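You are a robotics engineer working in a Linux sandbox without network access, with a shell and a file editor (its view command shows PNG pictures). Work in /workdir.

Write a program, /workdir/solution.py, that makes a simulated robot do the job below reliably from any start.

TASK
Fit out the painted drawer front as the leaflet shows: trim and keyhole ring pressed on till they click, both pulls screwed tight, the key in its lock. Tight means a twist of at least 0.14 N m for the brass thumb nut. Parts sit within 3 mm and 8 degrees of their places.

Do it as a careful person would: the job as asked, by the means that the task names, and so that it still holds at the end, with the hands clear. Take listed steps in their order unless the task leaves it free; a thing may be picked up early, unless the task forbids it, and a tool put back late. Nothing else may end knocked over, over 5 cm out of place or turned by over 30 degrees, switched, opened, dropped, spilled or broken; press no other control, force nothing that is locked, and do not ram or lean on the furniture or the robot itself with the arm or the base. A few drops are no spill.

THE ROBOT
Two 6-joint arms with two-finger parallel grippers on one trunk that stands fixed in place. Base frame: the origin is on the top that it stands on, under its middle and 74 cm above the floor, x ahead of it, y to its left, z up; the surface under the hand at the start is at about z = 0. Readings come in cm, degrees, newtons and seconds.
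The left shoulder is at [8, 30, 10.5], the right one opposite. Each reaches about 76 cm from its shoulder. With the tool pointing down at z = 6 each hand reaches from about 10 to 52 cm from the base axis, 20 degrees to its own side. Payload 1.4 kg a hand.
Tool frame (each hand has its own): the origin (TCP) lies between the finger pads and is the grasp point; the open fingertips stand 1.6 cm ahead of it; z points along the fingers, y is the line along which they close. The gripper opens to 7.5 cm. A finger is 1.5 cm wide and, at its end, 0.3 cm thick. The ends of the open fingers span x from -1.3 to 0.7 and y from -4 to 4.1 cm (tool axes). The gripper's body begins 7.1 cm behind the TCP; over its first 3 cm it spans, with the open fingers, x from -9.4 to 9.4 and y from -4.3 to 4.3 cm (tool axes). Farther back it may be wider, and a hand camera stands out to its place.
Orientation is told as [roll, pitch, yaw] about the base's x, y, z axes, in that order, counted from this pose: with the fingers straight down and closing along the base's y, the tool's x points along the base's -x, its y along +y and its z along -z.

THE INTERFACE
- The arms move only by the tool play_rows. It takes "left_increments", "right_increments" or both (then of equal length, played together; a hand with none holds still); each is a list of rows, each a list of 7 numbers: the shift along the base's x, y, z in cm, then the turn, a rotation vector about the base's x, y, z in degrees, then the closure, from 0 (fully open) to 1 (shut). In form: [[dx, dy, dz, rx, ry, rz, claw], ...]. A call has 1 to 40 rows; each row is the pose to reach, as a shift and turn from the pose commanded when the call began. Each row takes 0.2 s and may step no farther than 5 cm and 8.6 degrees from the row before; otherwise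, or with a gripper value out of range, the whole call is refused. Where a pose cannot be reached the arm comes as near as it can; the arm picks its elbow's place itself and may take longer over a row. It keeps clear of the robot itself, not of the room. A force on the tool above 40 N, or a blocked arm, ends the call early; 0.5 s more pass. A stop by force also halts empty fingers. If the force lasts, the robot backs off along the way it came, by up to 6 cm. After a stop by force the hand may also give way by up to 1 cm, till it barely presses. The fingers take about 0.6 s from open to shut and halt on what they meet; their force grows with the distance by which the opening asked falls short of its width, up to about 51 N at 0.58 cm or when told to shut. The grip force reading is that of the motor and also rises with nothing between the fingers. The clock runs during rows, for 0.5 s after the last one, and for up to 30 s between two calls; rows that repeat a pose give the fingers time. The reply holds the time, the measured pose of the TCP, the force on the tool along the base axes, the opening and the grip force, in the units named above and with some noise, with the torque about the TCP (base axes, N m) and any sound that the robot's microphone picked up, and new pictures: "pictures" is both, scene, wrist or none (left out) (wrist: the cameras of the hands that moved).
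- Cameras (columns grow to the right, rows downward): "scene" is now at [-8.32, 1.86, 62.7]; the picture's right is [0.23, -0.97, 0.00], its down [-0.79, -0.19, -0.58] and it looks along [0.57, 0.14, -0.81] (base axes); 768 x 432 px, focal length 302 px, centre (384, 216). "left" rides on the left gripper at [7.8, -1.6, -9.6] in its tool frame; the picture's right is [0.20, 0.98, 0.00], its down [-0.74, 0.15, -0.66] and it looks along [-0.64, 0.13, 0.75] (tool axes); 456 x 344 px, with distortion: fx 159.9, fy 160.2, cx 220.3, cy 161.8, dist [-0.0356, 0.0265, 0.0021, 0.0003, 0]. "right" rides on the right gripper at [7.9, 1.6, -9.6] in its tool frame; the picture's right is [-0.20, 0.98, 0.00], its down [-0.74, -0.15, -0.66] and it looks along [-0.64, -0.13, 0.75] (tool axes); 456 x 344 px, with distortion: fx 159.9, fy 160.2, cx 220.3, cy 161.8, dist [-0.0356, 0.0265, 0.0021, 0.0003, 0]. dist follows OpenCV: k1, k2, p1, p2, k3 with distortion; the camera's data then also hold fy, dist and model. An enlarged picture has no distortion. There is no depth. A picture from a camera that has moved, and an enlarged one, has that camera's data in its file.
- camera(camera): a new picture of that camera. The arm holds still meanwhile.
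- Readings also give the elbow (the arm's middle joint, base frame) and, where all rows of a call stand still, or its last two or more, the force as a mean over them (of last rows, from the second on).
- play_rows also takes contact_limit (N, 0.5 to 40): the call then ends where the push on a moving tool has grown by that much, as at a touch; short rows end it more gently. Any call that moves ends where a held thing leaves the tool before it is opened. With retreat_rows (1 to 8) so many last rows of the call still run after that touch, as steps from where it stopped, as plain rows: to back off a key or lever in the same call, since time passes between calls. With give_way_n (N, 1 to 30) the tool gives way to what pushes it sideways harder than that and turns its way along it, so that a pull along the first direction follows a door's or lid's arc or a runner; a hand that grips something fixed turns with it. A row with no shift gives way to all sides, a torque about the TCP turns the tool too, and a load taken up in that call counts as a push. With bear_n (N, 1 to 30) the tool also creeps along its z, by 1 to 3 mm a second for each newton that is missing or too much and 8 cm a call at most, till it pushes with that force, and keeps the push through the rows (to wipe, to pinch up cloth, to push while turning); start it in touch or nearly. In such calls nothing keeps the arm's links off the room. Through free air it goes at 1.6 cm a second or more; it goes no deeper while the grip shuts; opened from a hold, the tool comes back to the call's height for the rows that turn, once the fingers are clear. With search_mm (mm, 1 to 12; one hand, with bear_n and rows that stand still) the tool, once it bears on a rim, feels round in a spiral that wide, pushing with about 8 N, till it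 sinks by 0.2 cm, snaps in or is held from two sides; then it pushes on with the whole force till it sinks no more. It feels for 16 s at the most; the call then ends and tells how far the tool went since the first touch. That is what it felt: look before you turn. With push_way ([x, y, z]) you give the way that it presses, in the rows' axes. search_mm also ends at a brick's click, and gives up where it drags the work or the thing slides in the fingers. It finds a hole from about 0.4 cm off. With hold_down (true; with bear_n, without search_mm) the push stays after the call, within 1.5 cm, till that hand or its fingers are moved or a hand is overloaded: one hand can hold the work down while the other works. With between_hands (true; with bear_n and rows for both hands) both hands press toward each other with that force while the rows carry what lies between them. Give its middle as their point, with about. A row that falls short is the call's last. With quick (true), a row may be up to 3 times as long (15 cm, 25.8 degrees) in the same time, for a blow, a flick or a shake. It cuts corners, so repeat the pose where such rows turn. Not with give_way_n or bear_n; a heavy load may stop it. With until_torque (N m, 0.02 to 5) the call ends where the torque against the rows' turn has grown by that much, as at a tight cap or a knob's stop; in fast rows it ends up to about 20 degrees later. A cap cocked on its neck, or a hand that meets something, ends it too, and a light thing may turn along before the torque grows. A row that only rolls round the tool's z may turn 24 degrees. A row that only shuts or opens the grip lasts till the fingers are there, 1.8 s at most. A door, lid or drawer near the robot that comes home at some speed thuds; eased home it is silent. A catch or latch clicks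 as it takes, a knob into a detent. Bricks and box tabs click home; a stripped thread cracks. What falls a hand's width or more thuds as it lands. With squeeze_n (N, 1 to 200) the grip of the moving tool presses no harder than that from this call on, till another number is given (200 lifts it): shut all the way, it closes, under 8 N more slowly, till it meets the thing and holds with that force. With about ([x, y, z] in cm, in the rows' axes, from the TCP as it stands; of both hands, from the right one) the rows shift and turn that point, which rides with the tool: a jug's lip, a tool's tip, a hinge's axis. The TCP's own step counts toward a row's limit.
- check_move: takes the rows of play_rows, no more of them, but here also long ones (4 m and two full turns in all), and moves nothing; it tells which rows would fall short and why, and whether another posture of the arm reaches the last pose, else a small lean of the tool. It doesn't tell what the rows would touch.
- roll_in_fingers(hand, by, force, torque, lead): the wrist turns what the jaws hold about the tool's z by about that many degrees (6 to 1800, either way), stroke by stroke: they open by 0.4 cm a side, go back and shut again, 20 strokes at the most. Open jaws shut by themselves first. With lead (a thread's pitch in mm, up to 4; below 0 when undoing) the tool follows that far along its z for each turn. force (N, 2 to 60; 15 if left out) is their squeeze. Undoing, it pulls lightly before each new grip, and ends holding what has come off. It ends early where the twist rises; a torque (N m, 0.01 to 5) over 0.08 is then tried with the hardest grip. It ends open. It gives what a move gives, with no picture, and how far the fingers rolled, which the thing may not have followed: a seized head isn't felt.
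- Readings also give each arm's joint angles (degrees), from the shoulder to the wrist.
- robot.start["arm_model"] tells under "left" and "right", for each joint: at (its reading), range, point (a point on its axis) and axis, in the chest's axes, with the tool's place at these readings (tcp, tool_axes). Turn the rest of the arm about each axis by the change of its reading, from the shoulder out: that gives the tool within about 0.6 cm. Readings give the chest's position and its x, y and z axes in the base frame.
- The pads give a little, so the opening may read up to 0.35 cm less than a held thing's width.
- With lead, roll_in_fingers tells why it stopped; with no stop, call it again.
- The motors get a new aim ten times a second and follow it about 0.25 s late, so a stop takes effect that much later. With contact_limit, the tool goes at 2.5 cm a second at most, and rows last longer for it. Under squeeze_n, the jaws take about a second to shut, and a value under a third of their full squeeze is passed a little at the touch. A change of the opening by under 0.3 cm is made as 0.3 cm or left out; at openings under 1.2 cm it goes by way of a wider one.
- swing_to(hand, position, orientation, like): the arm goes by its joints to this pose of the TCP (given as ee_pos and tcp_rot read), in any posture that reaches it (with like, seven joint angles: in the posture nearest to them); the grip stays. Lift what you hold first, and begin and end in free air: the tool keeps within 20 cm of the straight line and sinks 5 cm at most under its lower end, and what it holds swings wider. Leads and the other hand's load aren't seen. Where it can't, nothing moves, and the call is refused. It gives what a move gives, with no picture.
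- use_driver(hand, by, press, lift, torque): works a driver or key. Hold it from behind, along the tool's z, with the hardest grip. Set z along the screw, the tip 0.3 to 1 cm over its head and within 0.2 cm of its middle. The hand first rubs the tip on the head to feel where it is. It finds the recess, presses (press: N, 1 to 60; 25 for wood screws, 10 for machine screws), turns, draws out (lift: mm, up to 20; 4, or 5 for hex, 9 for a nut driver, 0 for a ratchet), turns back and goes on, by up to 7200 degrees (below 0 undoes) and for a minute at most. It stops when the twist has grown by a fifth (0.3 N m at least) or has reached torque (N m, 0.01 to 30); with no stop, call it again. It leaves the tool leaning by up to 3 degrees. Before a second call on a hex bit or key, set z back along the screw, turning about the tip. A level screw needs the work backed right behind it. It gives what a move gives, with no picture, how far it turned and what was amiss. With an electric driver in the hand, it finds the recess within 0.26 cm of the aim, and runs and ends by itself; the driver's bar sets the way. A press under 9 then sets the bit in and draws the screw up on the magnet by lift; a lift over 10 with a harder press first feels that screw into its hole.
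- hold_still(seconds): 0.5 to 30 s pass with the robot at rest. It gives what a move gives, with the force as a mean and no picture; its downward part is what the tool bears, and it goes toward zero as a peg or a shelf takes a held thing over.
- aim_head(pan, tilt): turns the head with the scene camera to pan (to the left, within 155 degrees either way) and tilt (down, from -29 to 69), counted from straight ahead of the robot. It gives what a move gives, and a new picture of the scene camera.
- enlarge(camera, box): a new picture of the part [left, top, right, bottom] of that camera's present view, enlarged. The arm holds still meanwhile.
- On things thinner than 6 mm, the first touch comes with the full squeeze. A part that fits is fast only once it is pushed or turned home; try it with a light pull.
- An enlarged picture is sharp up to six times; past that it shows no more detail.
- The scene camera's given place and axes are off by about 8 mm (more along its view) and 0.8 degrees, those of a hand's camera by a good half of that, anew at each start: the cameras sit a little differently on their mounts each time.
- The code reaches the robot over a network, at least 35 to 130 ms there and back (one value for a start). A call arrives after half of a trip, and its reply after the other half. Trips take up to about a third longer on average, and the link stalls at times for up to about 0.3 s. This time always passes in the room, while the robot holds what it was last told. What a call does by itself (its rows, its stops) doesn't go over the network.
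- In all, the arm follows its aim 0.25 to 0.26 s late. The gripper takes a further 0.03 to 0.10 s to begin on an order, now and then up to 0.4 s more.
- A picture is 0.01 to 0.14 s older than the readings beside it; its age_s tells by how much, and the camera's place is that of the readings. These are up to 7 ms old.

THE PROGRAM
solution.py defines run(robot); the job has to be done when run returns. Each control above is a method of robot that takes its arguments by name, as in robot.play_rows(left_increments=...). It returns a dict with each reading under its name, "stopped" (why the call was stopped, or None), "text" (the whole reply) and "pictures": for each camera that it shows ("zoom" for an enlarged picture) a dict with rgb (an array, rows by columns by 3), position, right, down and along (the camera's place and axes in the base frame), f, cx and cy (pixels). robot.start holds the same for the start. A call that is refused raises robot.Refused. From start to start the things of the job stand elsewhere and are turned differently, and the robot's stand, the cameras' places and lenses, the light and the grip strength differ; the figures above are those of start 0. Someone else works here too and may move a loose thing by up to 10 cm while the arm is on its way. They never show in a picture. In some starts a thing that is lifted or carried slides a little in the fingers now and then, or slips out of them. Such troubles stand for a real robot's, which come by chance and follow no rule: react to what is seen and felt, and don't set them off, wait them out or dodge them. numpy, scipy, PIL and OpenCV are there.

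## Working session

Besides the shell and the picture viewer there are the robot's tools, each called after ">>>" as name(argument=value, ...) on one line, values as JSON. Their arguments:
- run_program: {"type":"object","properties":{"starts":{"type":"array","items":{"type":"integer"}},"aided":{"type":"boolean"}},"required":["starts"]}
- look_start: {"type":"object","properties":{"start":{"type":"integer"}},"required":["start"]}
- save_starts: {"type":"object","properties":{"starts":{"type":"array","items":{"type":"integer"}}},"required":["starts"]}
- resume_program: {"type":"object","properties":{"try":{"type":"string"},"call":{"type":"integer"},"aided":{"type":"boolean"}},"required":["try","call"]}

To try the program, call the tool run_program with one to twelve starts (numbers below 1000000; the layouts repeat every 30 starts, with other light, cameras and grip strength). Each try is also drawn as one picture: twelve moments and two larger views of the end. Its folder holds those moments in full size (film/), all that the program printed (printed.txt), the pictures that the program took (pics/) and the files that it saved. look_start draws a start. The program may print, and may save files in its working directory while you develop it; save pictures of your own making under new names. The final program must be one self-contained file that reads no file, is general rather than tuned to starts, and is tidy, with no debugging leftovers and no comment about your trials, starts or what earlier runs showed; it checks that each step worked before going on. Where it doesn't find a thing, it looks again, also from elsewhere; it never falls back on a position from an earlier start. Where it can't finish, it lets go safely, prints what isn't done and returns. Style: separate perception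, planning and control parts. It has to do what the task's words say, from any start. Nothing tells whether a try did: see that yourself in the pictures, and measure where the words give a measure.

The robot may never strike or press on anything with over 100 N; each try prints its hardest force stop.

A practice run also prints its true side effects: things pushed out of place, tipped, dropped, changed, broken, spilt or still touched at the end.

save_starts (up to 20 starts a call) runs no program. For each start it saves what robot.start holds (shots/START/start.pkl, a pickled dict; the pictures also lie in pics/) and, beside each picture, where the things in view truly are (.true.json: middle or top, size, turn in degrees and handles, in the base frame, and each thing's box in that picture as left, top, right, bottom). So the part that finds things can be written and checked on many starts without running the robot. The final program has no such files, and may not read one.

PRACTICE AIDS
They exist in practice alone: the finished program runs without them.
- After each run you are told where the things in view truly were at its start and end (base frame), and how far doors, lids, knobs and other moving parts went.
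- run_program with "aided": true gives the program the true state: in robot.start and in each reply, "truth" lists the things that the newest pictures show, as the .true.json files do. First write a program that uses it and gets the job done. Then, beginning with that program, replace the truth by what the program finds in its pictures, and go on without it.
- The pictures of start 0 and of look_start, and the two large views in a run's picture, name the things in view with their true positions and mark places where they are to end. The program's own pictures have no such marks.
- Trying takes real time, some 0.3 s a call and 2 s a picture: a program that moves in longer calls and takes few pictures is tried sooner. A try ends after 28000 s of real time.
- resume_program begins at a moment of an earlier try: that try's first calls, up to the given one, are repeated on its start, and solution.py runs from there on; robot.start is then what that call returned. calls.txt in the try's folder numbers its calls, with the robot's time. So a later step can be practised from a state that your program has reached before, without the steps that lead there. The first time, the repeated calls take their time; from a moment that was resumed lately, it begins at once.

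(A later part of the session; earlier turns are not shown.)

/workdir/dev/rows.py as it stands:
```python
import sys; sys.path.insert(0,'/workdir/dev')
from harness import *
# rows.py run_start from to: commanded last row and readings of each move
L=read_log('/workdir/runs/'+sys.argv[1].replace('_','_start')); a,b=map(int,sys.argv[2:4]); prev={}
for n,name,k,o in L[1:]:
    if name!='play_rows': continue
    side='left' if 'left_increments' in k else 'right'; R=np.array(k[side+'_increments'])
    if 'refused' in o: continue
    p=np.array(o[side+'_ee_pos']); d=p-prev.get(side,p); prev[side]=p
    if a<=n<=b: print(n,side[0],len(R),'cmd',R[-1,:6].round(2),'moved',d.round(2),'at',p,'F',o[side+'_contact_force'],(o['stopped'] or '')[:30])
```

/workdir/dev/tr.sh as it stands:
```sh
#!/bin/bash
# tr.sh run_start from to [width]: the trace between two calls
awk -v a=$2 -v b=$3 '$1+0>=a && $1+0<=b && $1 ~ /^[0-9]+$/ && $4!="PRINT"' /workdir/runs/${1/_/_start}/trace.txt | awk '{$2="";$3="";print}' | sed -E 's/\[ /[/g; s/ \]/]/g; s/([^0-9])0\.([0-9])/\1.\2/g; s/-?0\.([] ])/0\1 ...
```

```bash
cd /workdir; cat src/p80*.py
```

```text
# ======================================================================================
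# Control: taking, placing and fastening parts, watched by the hand's camera
# ======================================================================================

class Hand:
    """One arm as it looks at parts, takes them and leaves them."""

    def __init__(self, arm, bench, others):
        self.arm, self.bench, self.others = arm, bench, others
        self.parked = self.calibrated = False
        self.blind_looks = 0      # how many looks in a row haven't made out the kit
        self.held = None          # the part in the fingers
        self.grip = None          # its pose in the tool's frame
        self.first_grip = None    # the same, when it was taken or had last slid
        self.width = None
        self.refuge = None        # where it can be put down again
        self.committed = False    # whether it may be fast on the board, so that it must not be lifted

    def space(self, without=()):
        return Workspace(self.arm.errors, self.others, self.bench.relief(without), self.bench.clutter)

    def held_pose(self):
        return self.arm.pose() @ self.grip

    def tool_for(self, pose, height=0.0):
        """Where the tool is when the part that it holds is that high above the pose."""
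        return raised(pose, height) @ inverse(self.grip)

    # ---- moving about

    def travel(self, angles):
        if np.isnan(angles).any():
            raise Setback("a place is out of reach")
        load = both_fingers(max(self.arm.opening, self.arm.gap()))
        if self.held:
            load = np.vstack([load, apply(self.grip, self.held.kind.shape.skin)])
        self.parked = False
        self.arm.swing(self.space().route(self.arm.angles(), angles, load))

    def hover(self, tool, height=0.0):
        self.travel(self.space().lifted(self.arm.errors.angles_for(tool), tool[2, 3] + height))

    def park(self):
        if not self.parked:
            self.travel(PARKED)
            self.parked = True

    # ---- looking

    def look(self, points=None):
        """Takes a wide picture and a close one of the points, and finds the tool's pose by them."""
        views = [self.arm.view()]
        if points is not None:
            distances = np.linalg.norm((points - self.arm.pose()[:3, 3])[:, :2], axis=1)
            views.append(self.arm.view(points[distances < max(7, distances.min() + 3)]))
        carried = [(self.held.kind.shape, self.held_pose())] if self.held else []
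        located = self.arm.locate(views, self.bench.scenery(), [*carried, self.arm.gripper()])
        self.blind_looks = 0 if located else self.blind_looks + 1
        return views

    def calibrate(self):
        """Finds where the camera sits, with the fingers over the bright board."""
        side = np.sign(self.arm.linkage.points[0, 1])
        for x, y in ((3, 14), (3, 6), (0, 18)):
            self.arm.opening = OPEN_GAP
            self.hover(self.space().vantage(np.array([(x, side * y, 0)]), (0, 0, 9), (0, 20, -20))[1])
            self.calibrated = self.arm.calibrate(self.bench.scenery()) or self.calibrated
            self.look()
            if self.calibrated and not self.blind_looks:
                return
        raise Setback(f"the {self.arm.side} hand's camera doesn't make out the fingers and the board")

    def search(self, doubted=()):
        survey(self.bench, self.arm.detailed_view(), [self.arm.gripper()], doubted)

    def measure(self, part):
        """The part as a close picture shows it, and that picture."""
        view = self.look(part.outline())[-1]
        finder = Finder(view, self.bench.scenery([part]), self.bench.relief([part]), [self.arm.gripper()])
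        seen = finder.refitted(part)
        seen.pose = nearest_turn(seen.pose, part.kind.symmetry, part.pose)
        return seen, view

    def examine(self, part):
        """The loose part as it looks from close by; if it isn't as expected, it is sought round about."""
        seen, view = self.measure(part)
        too_long = part.kind.shape.radius > 10
        if seen.is_sure() or seen.quality > 0.55 and (too_long or self.bench.seats_under(seen)):
            part.pose, part.quality = seen.pose, seen.quality
            return part
        known, found = list(self.bench.parts), []
        if not too_long:
            survey(self.bench, view, [self.arm.gripper()], [part])
            found = [other for other in self.bench.loose(part.kind) if other not in known]
            if all(other.quality < 0.5 for other in found):
                self.search(found)
                found = [other for other in self.bench.loose(part.kind) if other not in known]
        best = max(found, key=lambda other: other.quality, default=part)
        if not found or best.quality < 0.5 - 0.07 * self.bench.doubts(best):
            self.bench.refute(best)
            raise Setback(f"the {part.kind.name} isn't where it was seen")
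        return best

    def watch(self, goal=None):
        """Measures anew where the tool is and how the part sits in it; tells whether the pictures show that clearly."""
        if not self.grips():
            raise Setback(f"the {self.held.kind.name} has left the fingers")
        shape = self.held.kind.shape
        views = self.look(np.vstack([apply(pose, shape.skin) for pose in (self.held_pose(), goal) if pose is not None]))
        best = steady = self.fit_grip(views, self.first_grip, 0.3, 1)
        for looseness, tries, needless in ((1, 5, 0.8), (2.5, 10, 0.45)):
            slid = self.fit_grip(views, self.grip, looseness, tries) if best.match < needless else best
            best = slid if slid.match > max(best.match + 0.12, 0.5) else best
        if best.match > 0.45:
            self.grip = inverse(self.arm.pose()) @ best.pose
            self.first_grip = self.first_grip if best is steady else self.grip
        return best.match > 0.45

    def fit_grip(self, views, grip, looseness, tries):
        tool = self.arm.pose()
        slides = spread(np.array([0.3, 0.1, 0.3]), np.array([1.5, 5, 1.5]), tool[:3, :3], tool[:3, :3] @ (PAD - grip[:3, 3]))
        width = (0.15 + 0.35 * looseness) * views[-1].scale(apply(tool, PAD))
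        return fit_shape(views, self.held.kind.shape, tool @ grip, looseness ** 2 * slides, width,
                         [(self.bench.scenery(), np.eye(4))], [self.arm.gripper()], enough=0.75, tries=tries)

    # ---- taking and leaving

    def grips(self):
        return max(0.6 * self.width, self.width - 0.42) < self.arm.gap() < self.width + 0.25

    def take(self, part, move):
        arm = self.arm
        part.pose, arm.opening = move.source, move.width + part.kind.play
        arm.glide(raised(move.tool(), 1.8))
        seen, _ = self.measure(part)
        if seen.quality < (SURE_QUALITY if self.blind_looks else LEAST_QUALITY):
            raise Setback(f"the {part.kind.name} has moved")
        if seen.quality > 0.8 * part.quality:
            part.pose = move.source = seen.pose
        if np.linalg.norm(arm.step_to(move.tool())[:2]) > 0.3:
            arm.glide(raised(move.tool(), 1.8))
        self.width = move.width
        if not arm.close_round(move.tool()) or not self.grips():
            self.bench.refute(part)
            raise Setback(f"the fingers have missed the {part.kind.name}")
        self.bench.forget(part)
        self.held, self.committed, arm.link.clicked = part, False, False
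        self.refuge = shifted(part.pose, BESIDE_HOLDER * in_holder(part.kind, part.pose))
        self.grip = self.first_grip = pinched(inverse(arm.pose()) @ part.pose, move.grasp)
        arm.rise(3.5)
        self.watch()

    def let_go(self, pose):
        """Opens the fingers; the part is then taken to lie loose in this pose."""
        self.arm.relieve()
        self.arm.set_gap(self.width + LEAVING_PLAY)
        self.held.pose, self.held.quality = pose, 1.0
        self.bench.parts.append(self.held)
        self.held = None

    def put_down(self, goal):
        self.hover(self.tool_for(goal), 3)
        self.watch(goal)
        self.arm.glide(self.tool_for(goal, 0.5), 0.3, 0.2)
        self.arm.shift(self.arm.step_to(self.tool_for(goal)), 0.1)
        self.let_go(toppled(self.held.kind, goal))
        self.arm.rise(3.5)

    def back_off(self):
        """Frees the hand after a setback. What it holds goes back where it came from, unless it may be fast on the board."""
        self.arm.relieve()
        refuge, self.refuge = self.refuge, None
        gripping = self.held and self.arm.gap() > 0.4 * self.width
        if gripping and refuge is not None and not self.committed:
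            self.arm.rise(2.5)
            self.width = self.arm.gap()
            self.put_down(refuge)
            return
        if self.held and (gripping or self.committed):
            self.let_go(self.held_pose())
        else:
            self.held = None
            self.arm.set_gap(min(self.arm.gap() + 1, OPEN_GAP))
        self.arm.rise(np.clip(9 - self.arm.pose()[2, 3], 0, 4))


class Fitter:
    """Puts a part on its pegs, studs or barrel, presses it home if it needs that, and checks that it sits there."""
    FIRST_PRESS = {"click": 31, "insert": 22, "lay": 0}
    LATER_PRESS = 34
    AIMS = np.vstack([np.zeros((2, 3)), at_height(circle(0.15, count=5), 0)[[0, 2, 4, 1, 3]]])

    def __init__(self, hand, part, move):
        self.hand, self.arm, self.part, self.kind = hand, hand.arm, part, part.kind
        self.move, self.goal = move, move.goal

    def offsets(self):
        return self.kind.hole_offsets(self.hand.held_pose(), self.goal)

    def align(self, aim=np.zeros(3)):
        """Holds the part's holes just above their pegs, studs or barrel, or that far aside."""
        for tolerance in (0.07, 0.07, 0.08, 0.09, 0.1, 0.12, 0.14, 0.2):
            self.arm.alight(self.hand.tool_for(shifted(self.goal, aim), self.kind.entry + 0.35))
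            clear = self.hand.watch(self.goal) or tolerance > 0.1
            if clear and not self.hand.blind_looks and np.linalg.norm((self.offsets() - aim)[:, :2], axis=1).max() < tolerance:
                return
        raise Setback(f"the {self.kind.name} can't be lined up with its place")

    def sink(self, depth):
        """Lowers the part straight down, to that depth below where it first meets its pegs, studs or barrel."""
        self.hand.committed = True
        self.arm.rise(self.kind.entry - depth - self.offsets()[:, 2].mean(), 0.08, free=False)

    def engaged(self):
        if not self.arm.link.clicked:
            self.hand.watch(self.goal)
        return self.arm.link.clicked or self.offsets()[:, 2].max() < self.kind.entry - min(0.6, self.kind.entry / 2)

    def heed_touch(self):
        """A part that bears on a rim but seems to be above it is farther from the camera than it was thought to be."""
        hand, excess = self.hand, self.offsets()[:, 2].min() - self.kind.entry
        if excess > 0.05:
            ray = hand.held_pose()[:3, 3] - (self.arm.pose() @ self.arm.mount)[:3, 3]
            hand.grip = hand.first_grip = inverse(self.arm.pose()) @ shifted(hand.held_pose(), -excess * ray / ray[2])

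    def engage(self):
        """Brings the part's holes onto their pegs, studs or barrel; a key would tip in the fingers if it were rubbed."""
        for aim in self.AIMS:
            self.align(aim)
            self.sink(0.6)
            self.arm.wriggle(0.6)
            if self.engaged():
                return
            if self.kind.fixing != "insert":
                self.arm.feel_for_hole()
                if self.engaged():
                    return
            self.heed_touch()
            self.arm.relieve()
            self.hand.committed = False
        raise Setback(f"the {self.kind.name} doesn't go on")

    def put_on(self):
        hand, arm, kind = self.hand, self.arm, self.kind
        hand.hover(hand.tool_for(self.goal), kind.entry + 2)
        hand.watch(self.goal)
        self.engage()
        if kind.fixing != "click":
            arm.rise(min(0, kind.drop - self.offsets()[:, 2].mean() - arm.strain()[2]), 0.1, free=False)
        arm.press(self.FIRST_PRESS[kind.fixing])
        hand.let_go(self.goal)
        arm.rise(3.5)

    def take_over(self):
        """Goes on with a part that has been left on its pegs, studs or barrel."""
        self.part.pose = self.move.source
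        self.goal = nearest_turn(self.goal, self.kind.symmetry, self.part.pose)

    def press_again(self):
        """Presses on the part's top with the fingertips or, where that is narrow, takes hold of it to press."""
        arm, width, tool = self.arm, self.move.width, self.part.pose @ self.move.grasp
        if self.kind.fixing == "click":
            arm.opening = 0.58 * width
            arm.glide(raised(tool, self.part.outline()[:, 2].max() + 0.5 - apply(tool, FINGER_SAMPLES)[:, 2].min()), 0.3, 0.12)
        else:
            arm.glide(raised(tool, 1.8))
            if not arm.close_round(tool):
                raise Setback(f"the fingers have come down on the {self.kind.name}")
        arm.press(self.LATER_PRESS)
        arm.relieve()
        if self.kind.fixing != "click":
            arm.set_gap(width + LEAVING_PLAY)
        arm.rise(3)

    def finish(self):
        for presses_left in (2, 1, 0):
            seen, _ = self.hand.measure(self.part)
            on_seat = seen.quality > LEAST_QUALITY and self.kind.is_on(seen.pose, self.goal)
            if self.arm.link.clicked and (on_seat or not seen.is_sure()):
                return
            if seen.quality > LEAST_QUALITY:
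                self.part.pose = seen.pose
            if not on_seat:
                break
            down = self.kind.hole_offsets(seen.pose, self.goal)[:, 2].mean() < 0.25
            if down and (self.kind.fixing != "click" or not presses_left):
                return
            if presses_left:
                self.press_again()
        raise Setback(f"the {self.kind.name} doesn't sit in its place")


class NutTurner(Fitter):
    """Screws a nut onto a stud, stroke by stroke, and tightens it."""
    RETURN_GAP, SQUEEZE = 3.4, 0.3
    FIRM, TIGHT = 0.08, 0.19

    def __init__(self, hand, part, move):
        super().__init__(hand, part, move)
        self.centre = self.goal[:3, 3]
        self.start, self.span = hand.space().stroke(self.tool_at(NUT.entry), self.centre)
        self.idle = 0.05    # what the joints' friction reads as while the nut runs freely

    def tool_at(self, height, axes=FINGERS_DOWN):
        """The tool round a nut that is that high above its seat, clear of the plate's boss."""
        return make_pose(axes, self.centre + Z_AXIS * (max(height + 0.3, 0.45) + 0.4) - axes @ PAD)

    def tool_round_nut(self):
        return self.tool_at(self.part.pose[2, 3] - self.centre[2], self.start[:3, :3])

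    def arc(self, tool, first, last, stride):
        """The tool's poses from one clockwise turn about the stud to another."""
        turns = np.linspace(first, last, int(np.ceil(abs(last - first) / stride)) + 1)[:38]
        return [turned_about(tool, self.centre, -turn) for turn in turns]

    def go_back(self):
        """Opens the fingers and brings them to the start of the stroke."""
        turn = (yaw_of(self.start) - yaw_of(self.arm.pose()) + 40) % 360 - 40
        self.arm.set_gap(self.RETURN_GAP)
        self.arm.roll(self.arc(self.tool_round_nut(), turn, 0, 24), self.RETURN_GAP, quick=True, free=True)

    def put_on(self):
        """Turns the nut on the stud's end under a light push. One that has taken its thread can't stray aside."""
        hand, arm = self.hand, self.arm
        for _ in range(3):
            tool, span = hand.space().stroke(hand.tool_for(self.goal, NUT.entry), self.centre)
            self.goal = raised(tool @ hand.grip, -NUT.entry)
            hand.hover(tool, 2)
            hand.watch(self.goal)
            self.align()
            self.sink(0.55)
            arm.follow(self.arc(arm.pose(), 0, span, 8))
            self.idle = np.clip(arm.twist(), 0.02, 0.13)
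            if not hand.watch(self.goal) or hand.blind_looks or np.linalg.norm(self.offsets()[0, :2]) < 0.35:
                hand.let_go(raised(self.move.seat, NUT.drop))
                self.go_back()
                return
            arm.relieve()
            hand.committed = False
            arm.rise(1.5)
        raise Setback("the thumb nut doesn't take its thread")

    def take_over(self):
        self.arm.opening = self.RETURN_GAP
        self.hand.hover(self.tool_round_nut(), 3)
        self.height()
        self.arm.glide(raised(self.tool_round_nut(), 1.8))
        if not self.arm.descend(self.tool_round_nut()):
            raise Setback("the fingers have come down on the thumb nut")

    def height(self):
        """How high the nut still stands above its seat."""
        views = self.hand.look(self.part.outline())
        fit = fit_shape(views, NUT.shape, self.part.pose, spread(np.array([0.03, 0.03, 0.2]), 0.3), 14,
                        [(self.hand.bench.scenery([self.part]), np.eye(4))], [self.arm.gripper()], enough=0.6, tries=4)
        if fit.match < 0.35 or self.hand.blind_looks > 1:
            raise Setback("the thumb nut isn't seen on its stud")
        height = fit.pose[2, 3] - self.centre[2]
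        self.part.pose = raised(self.move.seat, height)
        return height

    def run_down(self):
        """Makes quick strokes with a light grip until the nut is nearly down or sinks no more."""
        heights = [self.height()]
        while np.mean(heights[-2:]) > 0.14 and (len(heights) < 4 or heights[-4] - heights[-1] > 0.05):
            self.arm.roll(self.arc(self.tool_round_nut(), 0, self.span, 18), self.move.width - self.SQUEEZE, quick=True)
            self.go_back()
            heights.append(self.height())

    def tighten(self):
        """Makes a stroke with the full grip and a light push, a little at a time; tells whether the nut has become tight."""
        tool = self.tool_round_nut()
        self.arm.roll([tool], self.RETURN_GAP, free=True)
        self.arm.set_gap(0)
        self.arm.rise(-0.3, free=False)
        turn, twists = 0, [0]
        while turn < self.span and sum(twist > self.FIRM for twist in twists) < 10:
            stride = min(8 if twists[-1] > self.FIRM else 16, self.span - turn)
            self.arm.follow(self.arc(tool, turn, turn + stride, 8))
            turn += stride
            twists.append(self.arm.twist() - self.idle)
            if min(twists[-2:]) > self.TIGHT or twists[-1] > self.TIGHT + 0.08:
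                return True
        return False

    def finish(self):
        self.run_down()
        strokes_when_down = 0
        for _ in range(24):
            if self.tighten():
                break
            self.go_back()
            strokes_when_down += self.height() < 0.06
            if strokes_when_down * self.span > 900:
                print("A thumb nut slips in the fingers before it is felt to be tight.")
                break
        self.arm.relieve()
        self.arm.set_gap(self.RETURN_GAP)
        self.arm.rise(3.5)
        if self.height() > 0.15:
            raise Setback("the thumb nut has stuck on its way down")
```

```bash
cd /workdir; cat src/p60*.py src/p70*.py
```

```text
# ======================================================================================
# Planning: clearance, routes and grasps
# ======================================================================================

def finger_samples():
    """Points on the faces of the finger on the +y side, with the jaws shut."""
    sections = np.array([FINGER_TIP, FINGER_WAIST, FINGER_ROOT])
    sections[0, :, 2] = FINGERTIP
    sections = np.vstack([np.linspace(sections[0], sections[1], 8), np.linspace(sections[1], sections[2], 4)[1:]])
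    return np.vstack([np.linspace(section[:2], section[2:], 5).reshape(-1, 3) for section in sections])


def housing_samples():
    """Points on the gripper's carriages, its motors and its camera."""
    def grid(*ranges):
        return np.array(list(itertools.product(*(np.linspace(*r) for r in ranges))))
    motors = np.vstack([at_height(circle(3.2, (-4.4, 0), 8), z) for z in (-11, -15, -19)])
    return np.vstack([grid((-8, 0.7, 5), (-5.5, 5.5, 7), (-7, -7, 1)), grid((2, 9.4, 5), (-3, 3, 4), (-11, -8.2, 2)), motors])


FINGER_SAMPLES, HOUSING_SAMPLES = finger_samples(), housing_samples()
PAD = np.array([-0.05, 0, FINGERTIP - 0.4])
LEAVING_PLAY = 0.8


def both_fingers(gap):
    finger = FINGER_SAMPLES + [0, gap / 2, 0]
    return np.vstack([finger, finger * [1, -1, 1]])


def tool_axes(yaw, lean=0.0):
    """The fingers turned about z from straight down, and leaning about the line along which they close."""
    return rotation(yaw * Z_AXIS) @ rotation(lean * Y_AXIS) @ FINGERS_DOWN


def distance_to_segment(points, start, end):
    run = end - start
    share = np.clip(((points - start) * run).sum(axis=-1) / (run * run).sum(axis=-1), 0, 1)
    return np.linalg.norm(points - start - share[..., None] * run, axis=-1)


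def shortfall(room, wanted, scale):
    return np.clip((wanted - room) / scale, 0, 1)


class Workspace:
    """Where one arm can hold its gripper, given the rest of the robot and the things on the table.

    The rest of the robot is a list of limbs (start, end, radius).
    """
    HOVER = 3.0

    def __init__(self, errors, others, relief, clutter):
        self.errors, self.linkage, self.others = errors, errors.linkage, others
        self.relief, self.clutter = relief, clutter

    def room_to_robot(self, poses, angles):
        points = carry_points(poses, np.vstack([HOUSING_SAMPLES[::2], both_fingers(4)[::40]]))
        shoulders, elbows = (joint[..., None, :] for joint in self.linkage.upper_arms(angles))
        limbs = [(shoulders, elbows, LIMB_RADIUS), self.linkage.limbs(self.linkage.rest)[0], *self.others]
        return np.min([distance_to_segment(points, start, end).min(axis=-1) - radius for start, end, radius in limbs], axis=0)

    def costs(self, poses, gap):
        """How ill each pose suits the tool with that opening; infinite where it can't be taken."""
        costs = np.full(len(poses), np.inf)
        upright = np.flatnonzero((np.abs(poses[:, 2, 1]) < 0.52) & (poses[:, 2, 2] < -0.55))
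        angles = self.errors.angles_for(poses[upright])
        above = self.errors.angles_for(make_pose(position=self.HOVER * Z_AXIS) @ poses[upright])
        slack = np.minimum(self.linkage.slack(angles), self.linkage.slack(above) + 2)
        reachable = np.flatnonzero(slack > 0)
        for some in np.array_split(reachable, len(reachable) // 500 + 1):
            costs[upright[some]] = self.prices(poses[upright[some]], angles[some], gap) + shortfall(slack[some], 6, 6)
        return costs

    def prices(self, poses, angles, gap):
        fingers, housing = carry_points(poses, both_fingers(gap)), carry_points(poses, HOUSING_SAMPLES)
        finger_room, housing_room = self.relief.clearance(fingers), self.relief.clearance(housing, 1.05)
        robot_room = self.room_to_robot(poses, angles)
        lean = np.degrees(np.arccos(np.clip(-poses[:, 2, 2], -1, 1)))
        prices = (15 * shortfall(finger_room, 0.1, 0.1) + 30 * shortfall(finger_room, 0, 0.6)
                  + 3 * shortfall(self.relief.clearance(fingers, 0.15), 0.1, 0.1)
                  + shortfall(self.relief.clearance(fingers, 0.45), 0.1, 0.3)
                  + 10 * shortfall(housing_room, 1.2, 0.8) + 10 * shortfall(robot_room, 2.5, 2)
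                  + 8 * shortfall(self.clutter.clearance(housing, 1.05), 1.5, 3)
                  + (lean / 20) ** 2 + 20 * np.abs(poses[:, 2, 1]) + 0.3 * (angles[:, 5] / 100) ** 2)
        return np.where((housing_room > 0) & (robot_room > 0), prices, np.inf)

    def vantage(self, places, aim, yaws):
        """The cost and the pose of the best way to have one of the places at the point `aim` of the tool's frame."""
        axes = [tool_axes(yaw, lean) for yaw in yaws for lean in range(-40, 41, 10)]
        poses = np.array([make_pose(turn, place - turn @ aim) for place in places for turn in axes])
        costs = self.costs(poses, OPEN_GAP) + np.repeat(0.1 * np.arange(len(places)), len(axes))
        return costs.min(), poses[costs.argmin()]

    def stroke(self, tool, centre):
        """The first pose and the angle of the longest clockwise turn that the tool can make about an upright axis."""
        poses = np.array([turned_about(tool, centre, -turn) for turn in range(0, 720, 6)])
        angles = self.errors.angles_for(poses)
        free = (self.linkage.slack(angles) > 0) & (self.room_to_robot(poses, angles) > 2)
        longest = max(np.split(poses, np.flatnonzero(~free)), key=len)
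        return longest[min(1, len(longest) - 1)], 6 * max(len(longest) - 2, 0)

    def lifted(self, angles, level):
        """The angles with the tool raised to the level, leaning outward as far as its reach demands."""
        pose = self.errors.true_pose(angles)
        if pose[2, 3] >= level:
            return angles
        hinge = self.linkage.chain(angles)[2][1]
        poses = np.array([nudged(pose, np.r_[0, 0, level - pose[2, 3], -lean * hinge]) for lean in range(0, 45, 3)])
        options = self.errors.angles_for(poses)
        slack = self.linkage.slack(options)
        if slack.max() < -2:
            return angles - [0, 1.2 * (level - pose[2, 3]), 0, 0, 0, 0]
        return options[np.argmax(np.minimum(slack, 0))]

    def route(self, start, goal, load):
        """Sets of angles that lead up, across and down to the goal; the load is points that ride with the tool."""
        options = []
        for level in (-2, 2, 4, 6, 8, 10, 13, 16, 20):
            nodes = [self.lifted(start, level), self.lifted(goal, level)]
            poses = np.array([self.errors.true_pose(angles) for angles in np.linspace(*nodes, 24)])
            points = carry_points(poses, np.vstack([HOUSING_SAMPLES, load]))
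            rooms = self.clutter.clearance(points, 1.05)
            wanted = min(1.5, rooms[0], rooms[-1])
            options.append((max(0, 1.5 - self.relief.clearance(points, 1.5).min()) + 0.3 * (wanted - min(wanted, rooms.min())), nodes))
            if options[-1][0] == 0:
                break
        return min(options, key=lambda option: option[0])[1] + [goal]


@dataclass
class Move:
    """One carry: a hand takes a part that lies at the source, with the grasp, and brings it to the goal."""
    side: str
    source: np.ndarray
    grasp: np.ndarray    # the tool's pose in the part's frame
    aside: float         # the open fingers come down this far off it, to keep clear of what is beside the part
    width: float
    goal: np.ndarray
    seat: np.ndarray     # None where the goal is only a stop for a new grasp
    cost: float

    def tool(self):
        return self.source @ self.grasp @ flat_pose(0, self.aside, 0)

    def resembles(self, other):
        step = step_between(self.tool(), other.tool())
        return self.side == other.side and np.linalg.norm(step[:3]) < 1.2 and np.linalg.norm(step[3:]) < 17


def grasps_of(kind):
    """The tool's poses in the part's frame, the part's width between the fingers in each, and what each costs."""
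    leans = np.arange(-172.5, 181, 7.5) if len(kind.rests) > 1 else np.arange(-45, 46, 7.5)
    grasps = []
    for point, yaws, width, cost in kind.pinches:
        for yaw, lean in itertools.product(yaws, leans):
            axes = tool_axes(yaw, lean)
            pose = make_pose(axes, point - axes @ PAD)
            if abs(lean) <= 45:
                pose = raised(pose, max(0, kind.floor - apply(pose, FINGER_SAMPLES)[:, 2].min()))
            grasps += [(pose @ flat_pose(0, 0, bite), width, cost + price) for bite, price in kind.bites]
    return map(np.array, zip(*grasps))


def toppled(kind, pose):
    """How a part comes to rest that is let go in this pose: a round one falls flat if it leans only a little."""
    if abs(pose[2, 2]) < np.cos(np.radians(kind.rights + 1)):
        return pose
    flat = make_pose(turn_onto(pose[:3, 2], np.sign(pose[2, 2]) * Z_AXIS) @ pose[:3, :3], pose[:3, 3])
    lowest = [apply(either, kind.shape.points)[:, 2].min() for either in (pose, flat)]
    return raised(flat, lowest[0] - lowest[1] - 0.1)


def pinched(grip, grasp):
    """The part's pose in the tool's frame, once the closing fingers have centred it and squared it up."""
    squared = make_pose(turn_onto(grip[:3, :3] @ grasp[:3, 1], Y_AXIS), PAD) @ shifted(grip, -PAD)
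    return shifted(squared, -Y_AXIS * (squared @ grasp)[1, 3])


class MovePlanner:
    """Plans how a part gets to a seat: in one carry or, where no grasp suits both ends, by way of stops."""
    STOP_COST, DIRECT_ENOUGH = 7.0, 9.0

    def __init__(self, kind, seats, spaces):
        self.kind, self.spaces = kind, spaces
        self.grasps, self.widths, self.grasp_costs = grasps_of(kind)
        self.seats = [seat for seat in seats for _ in range(kind.symmetry)]
        self.goals = np.vstack([turns_of(seat, kind.symmetry) for seat in seats])
        self.seating = self.table(make_pose(position=kind.drop * Z_AXIS) @ self.goals, LEAVING_PLAY)
        if kind.fixing == "screw":
            self.seating += np.where(self.grasps[:, 2, 2] < -0.999, 0, np.inf)
            for table, space in zip(self.seating, spaces.values()):
                spans = np.array([space.stroke(seat @ make_pose(FINGERS_DOWN, 2 * Z_AXIS), seat[:3, 3])[1] for seat in seats])
                table += np.repeat(np.where(spans > 90, 1000 / (spans + 1) - 4, np.inf), kind.symmetry)[:, None]
        unavoidable = (self.seating + self.grasp_costs).min(axis=(0, 2)).reshape(len(seats), -1).min(axis=1)
        self.seating -= np.repeat(np.nan_to_num(unavoidable, posinf=0), kind.symmetry)[:, None]

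    def table(self, poses, play, aside=0.0):
        """The cost for each arm of holding the part in each of the poses with each grasp."""
        costs = np.empty((len(self.spaces), len(poses), len(self.grasps)))
        for width in np.unique(self.widths):
            some = self.widths == width
            tools = (poses[:, None] @ self.grasps[some] @ flat_pose(0, aside, 0)).reshape(-1, 4, 4)
            for table, space in zip(costs, self.spaces.values()):
                table[:, some] = space.costs(tools, width + play).reshape(len(poses), -1)
        return costs

    def taking(self, pose, aside=0.0):
        return self.table(turns_of(pose, self.kind.spins), self.kind.play, aside) + self.grasp_costs + 3 * bool(aside)

    def spots(self):
        """Free places in easy reach of the one arm, of the other and of both."""
        spaces = list(self.spaces.values())
        spots = spaces[0].relief.flat_spots(min(self.kind.shape.radius, 2) + 1.8)
        spots = spots[spaces[0].clutter.height(spots, 6.0) == TABLE_LEVEL] if len(spots) else spots
        reaches = np.array([np.linalg.norm(spots[:, :2] - space.linkage.points[0, :2], axis=1) for space in spaces])
        chosen = []
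        for misfit in (*np.abs(reaches - 33), *[reaches.max(axis=0) + np.maximum(36 - reaches.min(axis=0), 0)] * 2):
            apart = [spot for spot in spots[np.argsort(misfit)] if all(np.linalg.norm(spot - other) > 7 for other in chosen)]
            chosen += apart[:1]
        return chosen

    def lying(self, spot, yaw, tilt):
        axes, shape = rotation(yaw * Z_AXIS) @ rotation(tilt * Y_AXIS), self.kind.shape
        middle = axes @ (shape.low + shape.high) / 2
        return make_pose(axes, spot - [middle[0], middle[1], (shape.points @ axes[2]).min() - 0.1])

    def ways_to_stop(self):
        """Poses in which the part may come to rest, each with the poses in which to let it go."""
        kind, yaws, relief = self.kind, range(0, 360, 30), next(iter(self.spaces.values())).relief
        for spot, tilt in itertools.product(self.spots(), kind.stops):
            if tilt % 180 == 0 and kind.spins > 1:
                tilts = tilt + np.arange(-kind.rights, kind.rights + 1, 7.5)
                yield self.lying(spot, 0, tilt), np.array([self.lying(spot, *turn) for turn in itertools.product(yaws, tilts)])
            else:
                for pose in (self.lying(spot, yaw, tilt) for yaw in yaws):
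                    if np.ptp(relief.height(apply(pose, kind.shape.skin), 0.6)) < 0.05:
                        yield pose, turns_of(pose, min(kind.symmetry, 2))

    def stopping(self):
        """Poses in which to let go on the way, and for each arm and grasp the cost of that and of all that follows."""
        stops = list(self.ways_to_stop())
        if not stops:
            return self.goals[:0], self.seating[:, :0]
        taking = np.array([self.taking(rest).min(axis=1) for rest, _ in stops])
        releases = np.vstack([poses for _, poses in stops])
        stop_of = np.repeat(np.arange(len(stops)), [len(poses) for _, poses in stops])
        topples = np.radians([abs(tilt_of(pose) - tilt_of(rest)) for rest, poses in stops for pose in poses])
        leaving = self.table(releases, LEAVING_PLAY) + self.STOP_COST + topples[:, None]
        onward = self.seating.min(axis=1)
        for _ in range(3):
            costs = leaving + (taking + onward).min(axis=(1, 2))[stop_of, None]
            onward = np.minimum(onward, costs.min(axis=1))
        return releases, costs

    def detours(self, pose, others):
        """For each goal, how much longer the ways of this part and of the others of its kind then become."""
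        ways = np.linalg.norm(np.array([pose, *others])[:, None, :3, 3] - self.goals[::self.kind.symmetry, :3, 3], axis=2)
        rests = [np.delete(ways[1:], seat, axis=1) for seat in range(ways.shape[1])]
        totals = ways[0] + [rest[linear_sum_assignment(rest)].sum() for rest in rests]
        return np.repeat(totals - totals.min(), self.kind.symmetry)

    def best(self, pose, others, hands):
        """The first carry of the best way from this pose.

        `others` are the poses of the other loose parts of the kind; `hands` tells by side where the tools are now.
        """
        spun, asides = turns_of(pose, self.kind.spins), [0.0]
        taking = self.taking(pose)
        if taking.min() > self.DIRECT_ENOUGH / 3:
            asides += [s * (self.kind.play / 2 - 0.22) for s in SIGNS]
            taking = np.hstack([taking, *(self.taking(pose, aside) for aside in asides[1:])])
        sources = np.tile(spun, (len(asides), 1, 1))
        for costs, side in zip(taking, self.spaces):
            changes = sources[:, None] @ self.grasps - hands[side]
            ways = np.linalg.norm(changes[..., :2, 3], axis=2)
            costs += 0.25 * np.linalg.norm(changes[..., :3, :3], axis=(2, 3)) + 0.02 * ways + 0.4 * np.minimum(ways, 2.5)
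        swing = np.linalg.norm((self.goals - pose)[:, :3, 1], axis=1) * max(self.kind.shape.radius - 5, 0)
        goals, leaving = self.goals, self.seating + (0.5 * swing + 0.08 * self.detours(pose, others))[:, None]
        if (taking.min(axis=1) + leaving.min(axis=1)).min() > self.DIRECT_ENOUGH:
            goals, leaving = np.vstack([goals, self.stopping[0]]), np.hstack([leaving, self.stopping[1]])
        totals = taking.min(axis=1) + leaving.min(axis=1)
        arm, grasp = np.unravel_index(totals.argmin(), totals.shape)
        source, goal = taking[arm, :, grasp].argmin(), leaving[arm, :, grasp].argmin()
        return Move(list(self.spaces)[arm], sources[source], self.grasps[grasp], asides[source // len(spun)], self.widths[grasp],
                    goals[goal], self.seats[goal] if goal < len(self.seats) else None, totals.min())


class Arm:
    """One arm with its gripper and camera. Poses and steps are given in the kit frame."""
    ROW_SHIFT, ROW_TURN, ROW_JOINTS = 3.0, 7.0, 5.0
    STIFFNESS = 7.0
    DEAD_BAND = 0.7    # friction alone keeps the tool no farther from its command

    def __init__(self, link, side):
        self.link, self.side = link, side
        chest = make_pose(np.transpose(link.start["chest axes"]), link.start["chest position"])
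        self.linkage = Linkage(link.start["arm_model"][side], link.base @ chest)
        self.errors = ArmErrors(self.linkage, self.angles())
        self.reading = self.read_pose(link.start)
        picture = link.start["pictures"][side]
        self.lens = view_of(picture, np.eye(4))
        self.mount = self.given_mount = inverse(self.reading) @ link.base @ camera_pose(picture)
        self.opening = min(self.gap(), OPEN_GAP)
        self.aim = self.reading[:3, 3]    # where the tool would be read if it touched nothing

    def read(self, name):
        return self.link.readings[f"{self.side}_{name}"]

    def read_pose(self, readings):
        axes = Rotation.from_euler("xyz", readings[f"{self.side}_tcp_rot"], degrees=True).as_matrix() @ FINGERS_DOWN
        return self.link.base @ make_pose(axes, readings[f"{self.side}_ee_pos"])

    def angles(self):
        return np.array(self.read("joint angles"))[JOINTS]

    def gap(self):
        return self.read("finger_gap")

    def push(self):
        """The force with which the tool bears down."""
        return self.read("contact_force")[2]

    def twist(self):
        """The torque with which the tool is kept from turning clockwise."""
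        return self.read("moment")[2]

    def strain(self):
        """How far the command lies beyond what the tool touches."""
        return self.aim - self.reading[:3, 3]

    def pose(self):
        """Where the tool is believed to be."""
        return self.errors.correction(self.angles()) @ self.reading

    def play(self, steps, openings=None, free=False, **options):
        """Plays steps from the commanded pose as rows, which may end free of any touch; tells why they were stopped."""
        to_base = self.link.base[:3, :3]
        openings = [self.opening] * len(steps) if openings is None else openings
        rows = [np.r_[step[:3] @ to_base, step[3:] @ to_base, np.clip(1 - opening / OPEN_GAP, 0, 1)].tolist()
                for step, opening in zip(steps, openings)]
        reply = self.link.call("play_rows", **{f"{self.side}_increments": rows}, **options)
        self.reading, self.opening = self.read_pose(reply), openings[-1]
        self.errors.follow(self.angles())
        self.aim = self.reading[:3, 3] if free or reply["stopped"] else self.aim + steps[-1][:3]
        return reply["stopped"]

    def move(self, steps, openings=None, **options):
        stopped = self.play(steps, openings, **options)
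        if stopped:
            raise Setback(stopped)

    def line(self, step, pace):
        """The rows that make up a straight step."""
        share = max(np.linalg.norm(step[:3]) / self.ROW_SHIFT, np.linalg.norm(step[3:]) / self.ROW_TURN) / pace
        count = int(np.clip(np.ceil(share), 1, 32))
        return [step * (row + 1) / count for row in range(count)]

    def shift(self, step, pace, free=False):
        self.move(self.line(step, pace), free=free)

    def rise(self, height, pace=0.4, free=True):
        self.shift(height * UPWARD, pace, free)

    def step_to(self, pose):
        return step_between(self.reading, self.errors.reading_for(pose))

    def glide(self, pose, pace=0.4, tolerance=np.inf):
        """Moves through free air along a straight line, and makes up for what the arm then lacks."""
        for _ in range(3):
            self.shift(self.step_to(pose), pace, free=True)
            if np.linalg.norm(self.step_to(pose)[:3]) < tolerance:
                break

    def alight(self, pose):
        """Comes down on the pose from above, so that the joints' friction always holds the arm back alike."""
        step = self.step_to(pose)
        self.move(self.line(step + 0.9 * UPWARD, 0.3) + [step + height * UPWARD for height in (0.9, 0.6, 0.3, 0)], free=True)
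        if self.held_up(pose):
            self.relieve()

    def held_up(self, pose):
        """Tells whether something keeps the tool above the pose to which it has just been sent, and notes the strain."""
        lack = self.step_to(pose)[:3]
        if lack[2] < -self.DEAD_BAND:
            self.aim = self.reading[:3, 3] + lack
        return lack[2] < -self.DEAD_BAND

    def descend(self, pose):
        """Brings the open fingers down round a thing, feeling their way past an edge; tells whether they get there."""
        self.shift(self.step_to(pose), 0.2, free=True)
        if self.held_up(pose):
            self.wriggle(0.1)
        elif np.linalg.norm(self.step_to(pose)[:3]) > 0.15:
            self.shift(self.step_to(pose), 0.2, free=True)
        return not self.held_up(pose)

    def close_round(self, pose):
        """Brings the open fingers down round a thing and, if they get there, shuts them; tells whether they did."""
        arrived = self.descend(pose)
        if arrived:
            self.set_gap(0)
        return arrived

    def swing(self, waypoints):
        """Moves through free air by the joints, through the given sets of angles."""
        poses = [self.linkage.pose(self.angles())]
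        for start, end in zip([self.angles(), *waypoints], waypoints):
            for count in itertools.count(int(np.ceil(np.abs(end - start).max() / self.ROW_JOINTS))):
                leg = [self.linkage.pose(angles) for angles in np.linspace(start, end, count + 1)]
                steps = np.reshape([step_between(a, b) for a, b in zip(leg, leg[1:])], (-1, 2, 3))
                if np.all(np.linalg.norm(steps, axis=2) <= [self.ROW_SHIFT, self.ROW_TURN]):
                    break
            poses += leg[1:]
        for first in range(0, len(poses) - 1, 40):
            self.move([step_between(poses[first], pose) for pose in poses[first + 1:first + 41]], free=True)

    def roll(self, poses, opening, **options):
        """Goes to the first pose, sets the fingers there and turns through the others."""
        steps = [self.step_to(pose) for pose in poses]
        self.move([steps[0]] * 2 + steps, [self.opening] + [opening] * (len(steps) + 1), **options)

    def follow(self, poses):
        """Moves the command on as from the first of the poses to the others, wherever the tool has got to."""
        first, *others = map(self.errors.reading_for, poses)
        self.move([step_between(first, reading) for reading in others])

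    def set_gap(self, opening):
        self.play([np.zeros(6)] * 2, [opening] * 2)

    def press(self, force):
        """Bears down harder step by step, up to the force or until something clicks."""
        for _ in range(12):
            lacking, depth = force - self.push(), -self.strain()[2]
            if self.link.clicked or lacking < 1.5 or depth > 7:
                break
            stiffness = max(self.STIFFNESS, self.push() / max(depth, 0.5))
            self.play([-min(lacking, 7) / stiffness * share * UPWARD for share in (0.5, 1)])

    def wriggle(self, depth):
        """Goes down in small circles, so that a snug fit finds its way."""
        shares = np.linspace(0, 1, 13)[1:]
        circles = 0.35 * np.minimum(1, 3 * np.sin(np.pi * shares)) * np.exp(4j * np.pi * shares)
        self.play([np.array([point.real, point.imag, -depth * share, 0, 0, 0]) for point, share in zip(circles, shares)])

    def feel_for_hole(self, force=8):
        """Rubs what is held over a rim until it sinks."""
        self.play([np.zeros(6)] * 4, bear_n=force, search_mm=4, push_way=[0, 0, -1])
        self.aim = self.reading[:3, 3] - Z_AXIS * np.clip(self.push(), 0, 2 * force) / self.STIFFNESS

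    def relieve(self):
        """Takes the command back to where the tool is."""
        if np.linalg.norm(self.strain()) > 0.2:
            self.play(self.line(np.r_[-self.strain(), 0, 0, 0], 0.4), free=True)

    def view(self, points=None):
        """A picture of all that the camera sees, or an enlarged one of some points."""
        low, high = np.zeros(2), self.lens.size
        if points is not None:
            first, last = self.lens.window(apply(inverse(self.pose() @ self.mount), points), 12)
            extent = high * max(1 / 6, *((last - first) / high))
            low = np.clip((first + last - extent) / 2, 0, high - extent)
            high = low + extent
        picture = self.link.picture(self.side, low, high)
        self.reading = self.link.base @ camera_pose(picture) @ inverse(self.given_mount)
        return view_of(picture, self.pose() @ self.mount)

    def detailed_view(self):
        view = self.link.mosaic(self.side, self.lens, np.zeros(2, int), self.lens.size, 2)
        view.pose = self.pose() @ self.mount
        return view

    def gripper(self):
        return gripper_shape(self.gap()), self.pose()

    def sighting(self, views, scenery, in_front, doubt, tries):
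        """The fit of the fixed things to the views, for a tool whose believed pose has that doubt."""
        carry = carried_to(-self.pose()[:3, 3])
        width = 2.5 * max(view.focal for view in views) * (np.sqrt(np.trace(doubt[:3, :3])) / 18 + 0.002)
        return fit_shape(views, scenery, np.eye(4), carry @ doubt @ carry.T, width, in_front=in_front, enough=0.72, tries=tries)

    def locate(self, views, scenery, in_front):
        """Corrects the believed pose, and the views' poses, by fitting the fixed things to the views."""
        believed, doubt = self.pose(), self.errors.doubt()
        fit = self.sighting(views, scenery, in_front, doubt, 1)
        if fit.match < (0.72 if np.trace(doubt[:3, :3]) > 0.25 ** 2 else 0.55):
            wider = self.sighting(views, scenery, in_front, self.errors.doubt(loosened=True), 8)
            if wider.match > max(fit.match + 0.06, 0.5):
                self.errors.loosen()
                fit = wider
        if fit.match < 0.4:
            return False
        back = carried_to(believed[:3, 3])
        self.errors.learn(step_between(believed, inverse(fit.pose) @ believed), back @ fit.covariance @ back.T)
        for view in views:
            view.pose = inverse(fit.pose) @ view.pose
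        return True

    def calibrate(self, scenery):
        """Finds where the camera sits by fitting the fingers to a picture of them."""
        fingers = Shape(finger_pieces(self.gap()))
        view = self.view(apply(self.pose(), fingers.points[fingers.points[:, 2] > -2] * 1.2))
        doubt = spread(np.array([0.5, 0.5, 0.8]), 0.4, view.pose[:3, :3], view.pose[:3, 3] - self.pose()[:3, 3])
        fit = fit_shape([view], fingers, self.pose(), doubt, 30, [(scenery, np.eye(4))], enough=1, tries=20)
        if fit.match > 0.5:
            self.mount = inverse(fit.pose) @ view.pose
        return fit.match > 0.5
```

```bash
cd /workdir; python3 dev/rows.py 021_12 42 56; dev/tr.sh 021_12 40 60 170
```

```text
42 r 16 cmd [ 6.52 36.81 -8.7   3.44 15.13 64.47] moved [ 6.36 36.45 -8.59] at [ 31.91 -12.79  12.39] F [-0.4, -0.3, 0.8] 
45 r 17 cmd [ -15.31  -17.46   -5.81    7.87    8.13 -113.06] moved [-13.3  -17.12  -4.35] at [ 18.61 -29.91   8.04] F [0.5, -0.4, 0.5] 
48 r 3 cmd [ -2.39   0.56  -0.66   7.96   3.18 -14.51] moved [-2.31  0.53 -0.68] at [ 16.3  -29.38   7.36] F [2.3, -0.2, 0.7] 
51 r 3 cmd [ 0.04 -0.04 -3.1   0.7   1.26 -0.23] moved [-0.12  0.01 -0.07] at [ 16.18 -29.37   7.29] F [0.5, 1.0, 0.4] 
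54 r 9 cmd [ 0.11 -0.01 -4.88  0.72  1.44  0.12] moved [-0.05  0.05 -0.09] at [ 16.13 -29.32   7.2 ] F [1.5, -0.9, 1.0] 
55 r 12 cmd [ 0.  -0.  -0.1  0.   0.   0. ] moved [ 0.02  0.29 -0.05] at [ 16.15 -29.03   7.15] F [-0.2, -0.7, -0.5] 
56 r 4 cmd [-0.07  0.27  4.77  0.    0.    0.  ] moved [-0.04  0.29  4.59] at [ 16.11 -28.74  11.74] F [0.1, -0.9, -1.2] 
40 measure loc[.03 .04 -.04 -.05 -.09 .15] m.95 -> short moulding [.02 22.09 -.02] y-90 t1 q.86 d [.02 -.01 -.02 -.61 -.2 .1]
40 ===== short moulding cpu 10 rss 217
40 plan short moulding [-12.16 -29.43 -3.38] y177 t1 q.71 right cost 26.3 aside -.48 take [-12.82 -32.35 -1.69] y-93 l1 -> seat [0 -22.1 0] y-90 t0 [2.95 -22.1 1.7] y-0 l
41 travel left [-3.55 47.8 17.49] y47 l26 miss [.11 .16 -.07] 4s
42 travel right [1.4 -14.86 8.99] y20 l10 miss [-.14 -.31 .13] 4s
43 calibrate right [8.01 1.76 -8.49] m.77
44 look loc[1.19 -.2 -.26 -.15 1.15 .78] m.95
45 travel right [-10.78 -32.06 4.75] y-79 l2 miss [2. .33 1.42] 4s
47 measure loc[.31 .44 -.4 .29 -.7 .27] m.91 -> short moulding [-12.17 -29.39 -3.43] y177 t0 q.89 d [-.01 .04 -.05 -.42 .71 -.16]
47 plan short moulding [-12.17 -29.39 -3.37] y177 t0 q.89 right cost 24.9 aside -.48 take [-12.74 -30.98 -1.25] y-93 l7 -> seat [0 -22.1 0] y-90 t0 [1.63 -22.1 2.11] y-0 
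48 travel right [-12.7 -31.04 3.71] y-93 l7 miss [.04 -.03 -.04] 2s
50 measure loc[.06 -.03 -.03 -.05 -.24 .12] m.90 -> short moulding [-12.19 -29.38 -3.4] y177 t1 q.88 d [-.02 .01 -.02 .52 1.05 -.07]
50 plan short moulding [-12.19 -29.38 -3.37] y177 t1 q.88 right cost 24.1 aside -.48 take [-12.73 -30.99 -1.25] y-94 l8 -> seat [0 -22.1 0] y-90 t0 [1.63 -22.1 2.11] y-0 
53 measure loc[.01 -.02 -.01 .02 -.08 -.07] m.90 -> short moulding [-12.19 -29.38 -3.39] y177 t2 q.88 d [0 .01 -.02 .08 .23 .02]
55 wriggle [.01 .29 -.05 .02 .24 -.19] F[-.2 -.7 -.5] M[-.02 .03 -.01] gap2.95 g.1 s[.07 -.27 -4.87]
55 descend False miss [-.07 .25 4.74] F[-.2 -.7 -.5] M[-.02 .03 -.01] gap2.95 g.1 s[.07 -.27 -4.77]
55 SETBACK the fingers have missed the short moulding
55 BACK OFF right F[-.2 -.7 -.5] M[-.02 .03 -.01] gap2.95 g.1 s[.07 -.27 -4.77]
57 set_gap 3.95 [-12.89 -30.4 8.11] y-94 l7 F[-.1 -.7 -.2] M[-.03 .01 .02] gap3.95 g.1 s[.02 -.07 -.04]
58 search_near [-12.79 -30.74 0]
59 travel right [-3.69 -50.8 17.21] y-44 l23 miss [-.12 .23 .07] 3s
60 travel left [-13.14 -22.77 9.32] y-90 l40 miss [-.34 .2 .24] 8s
```

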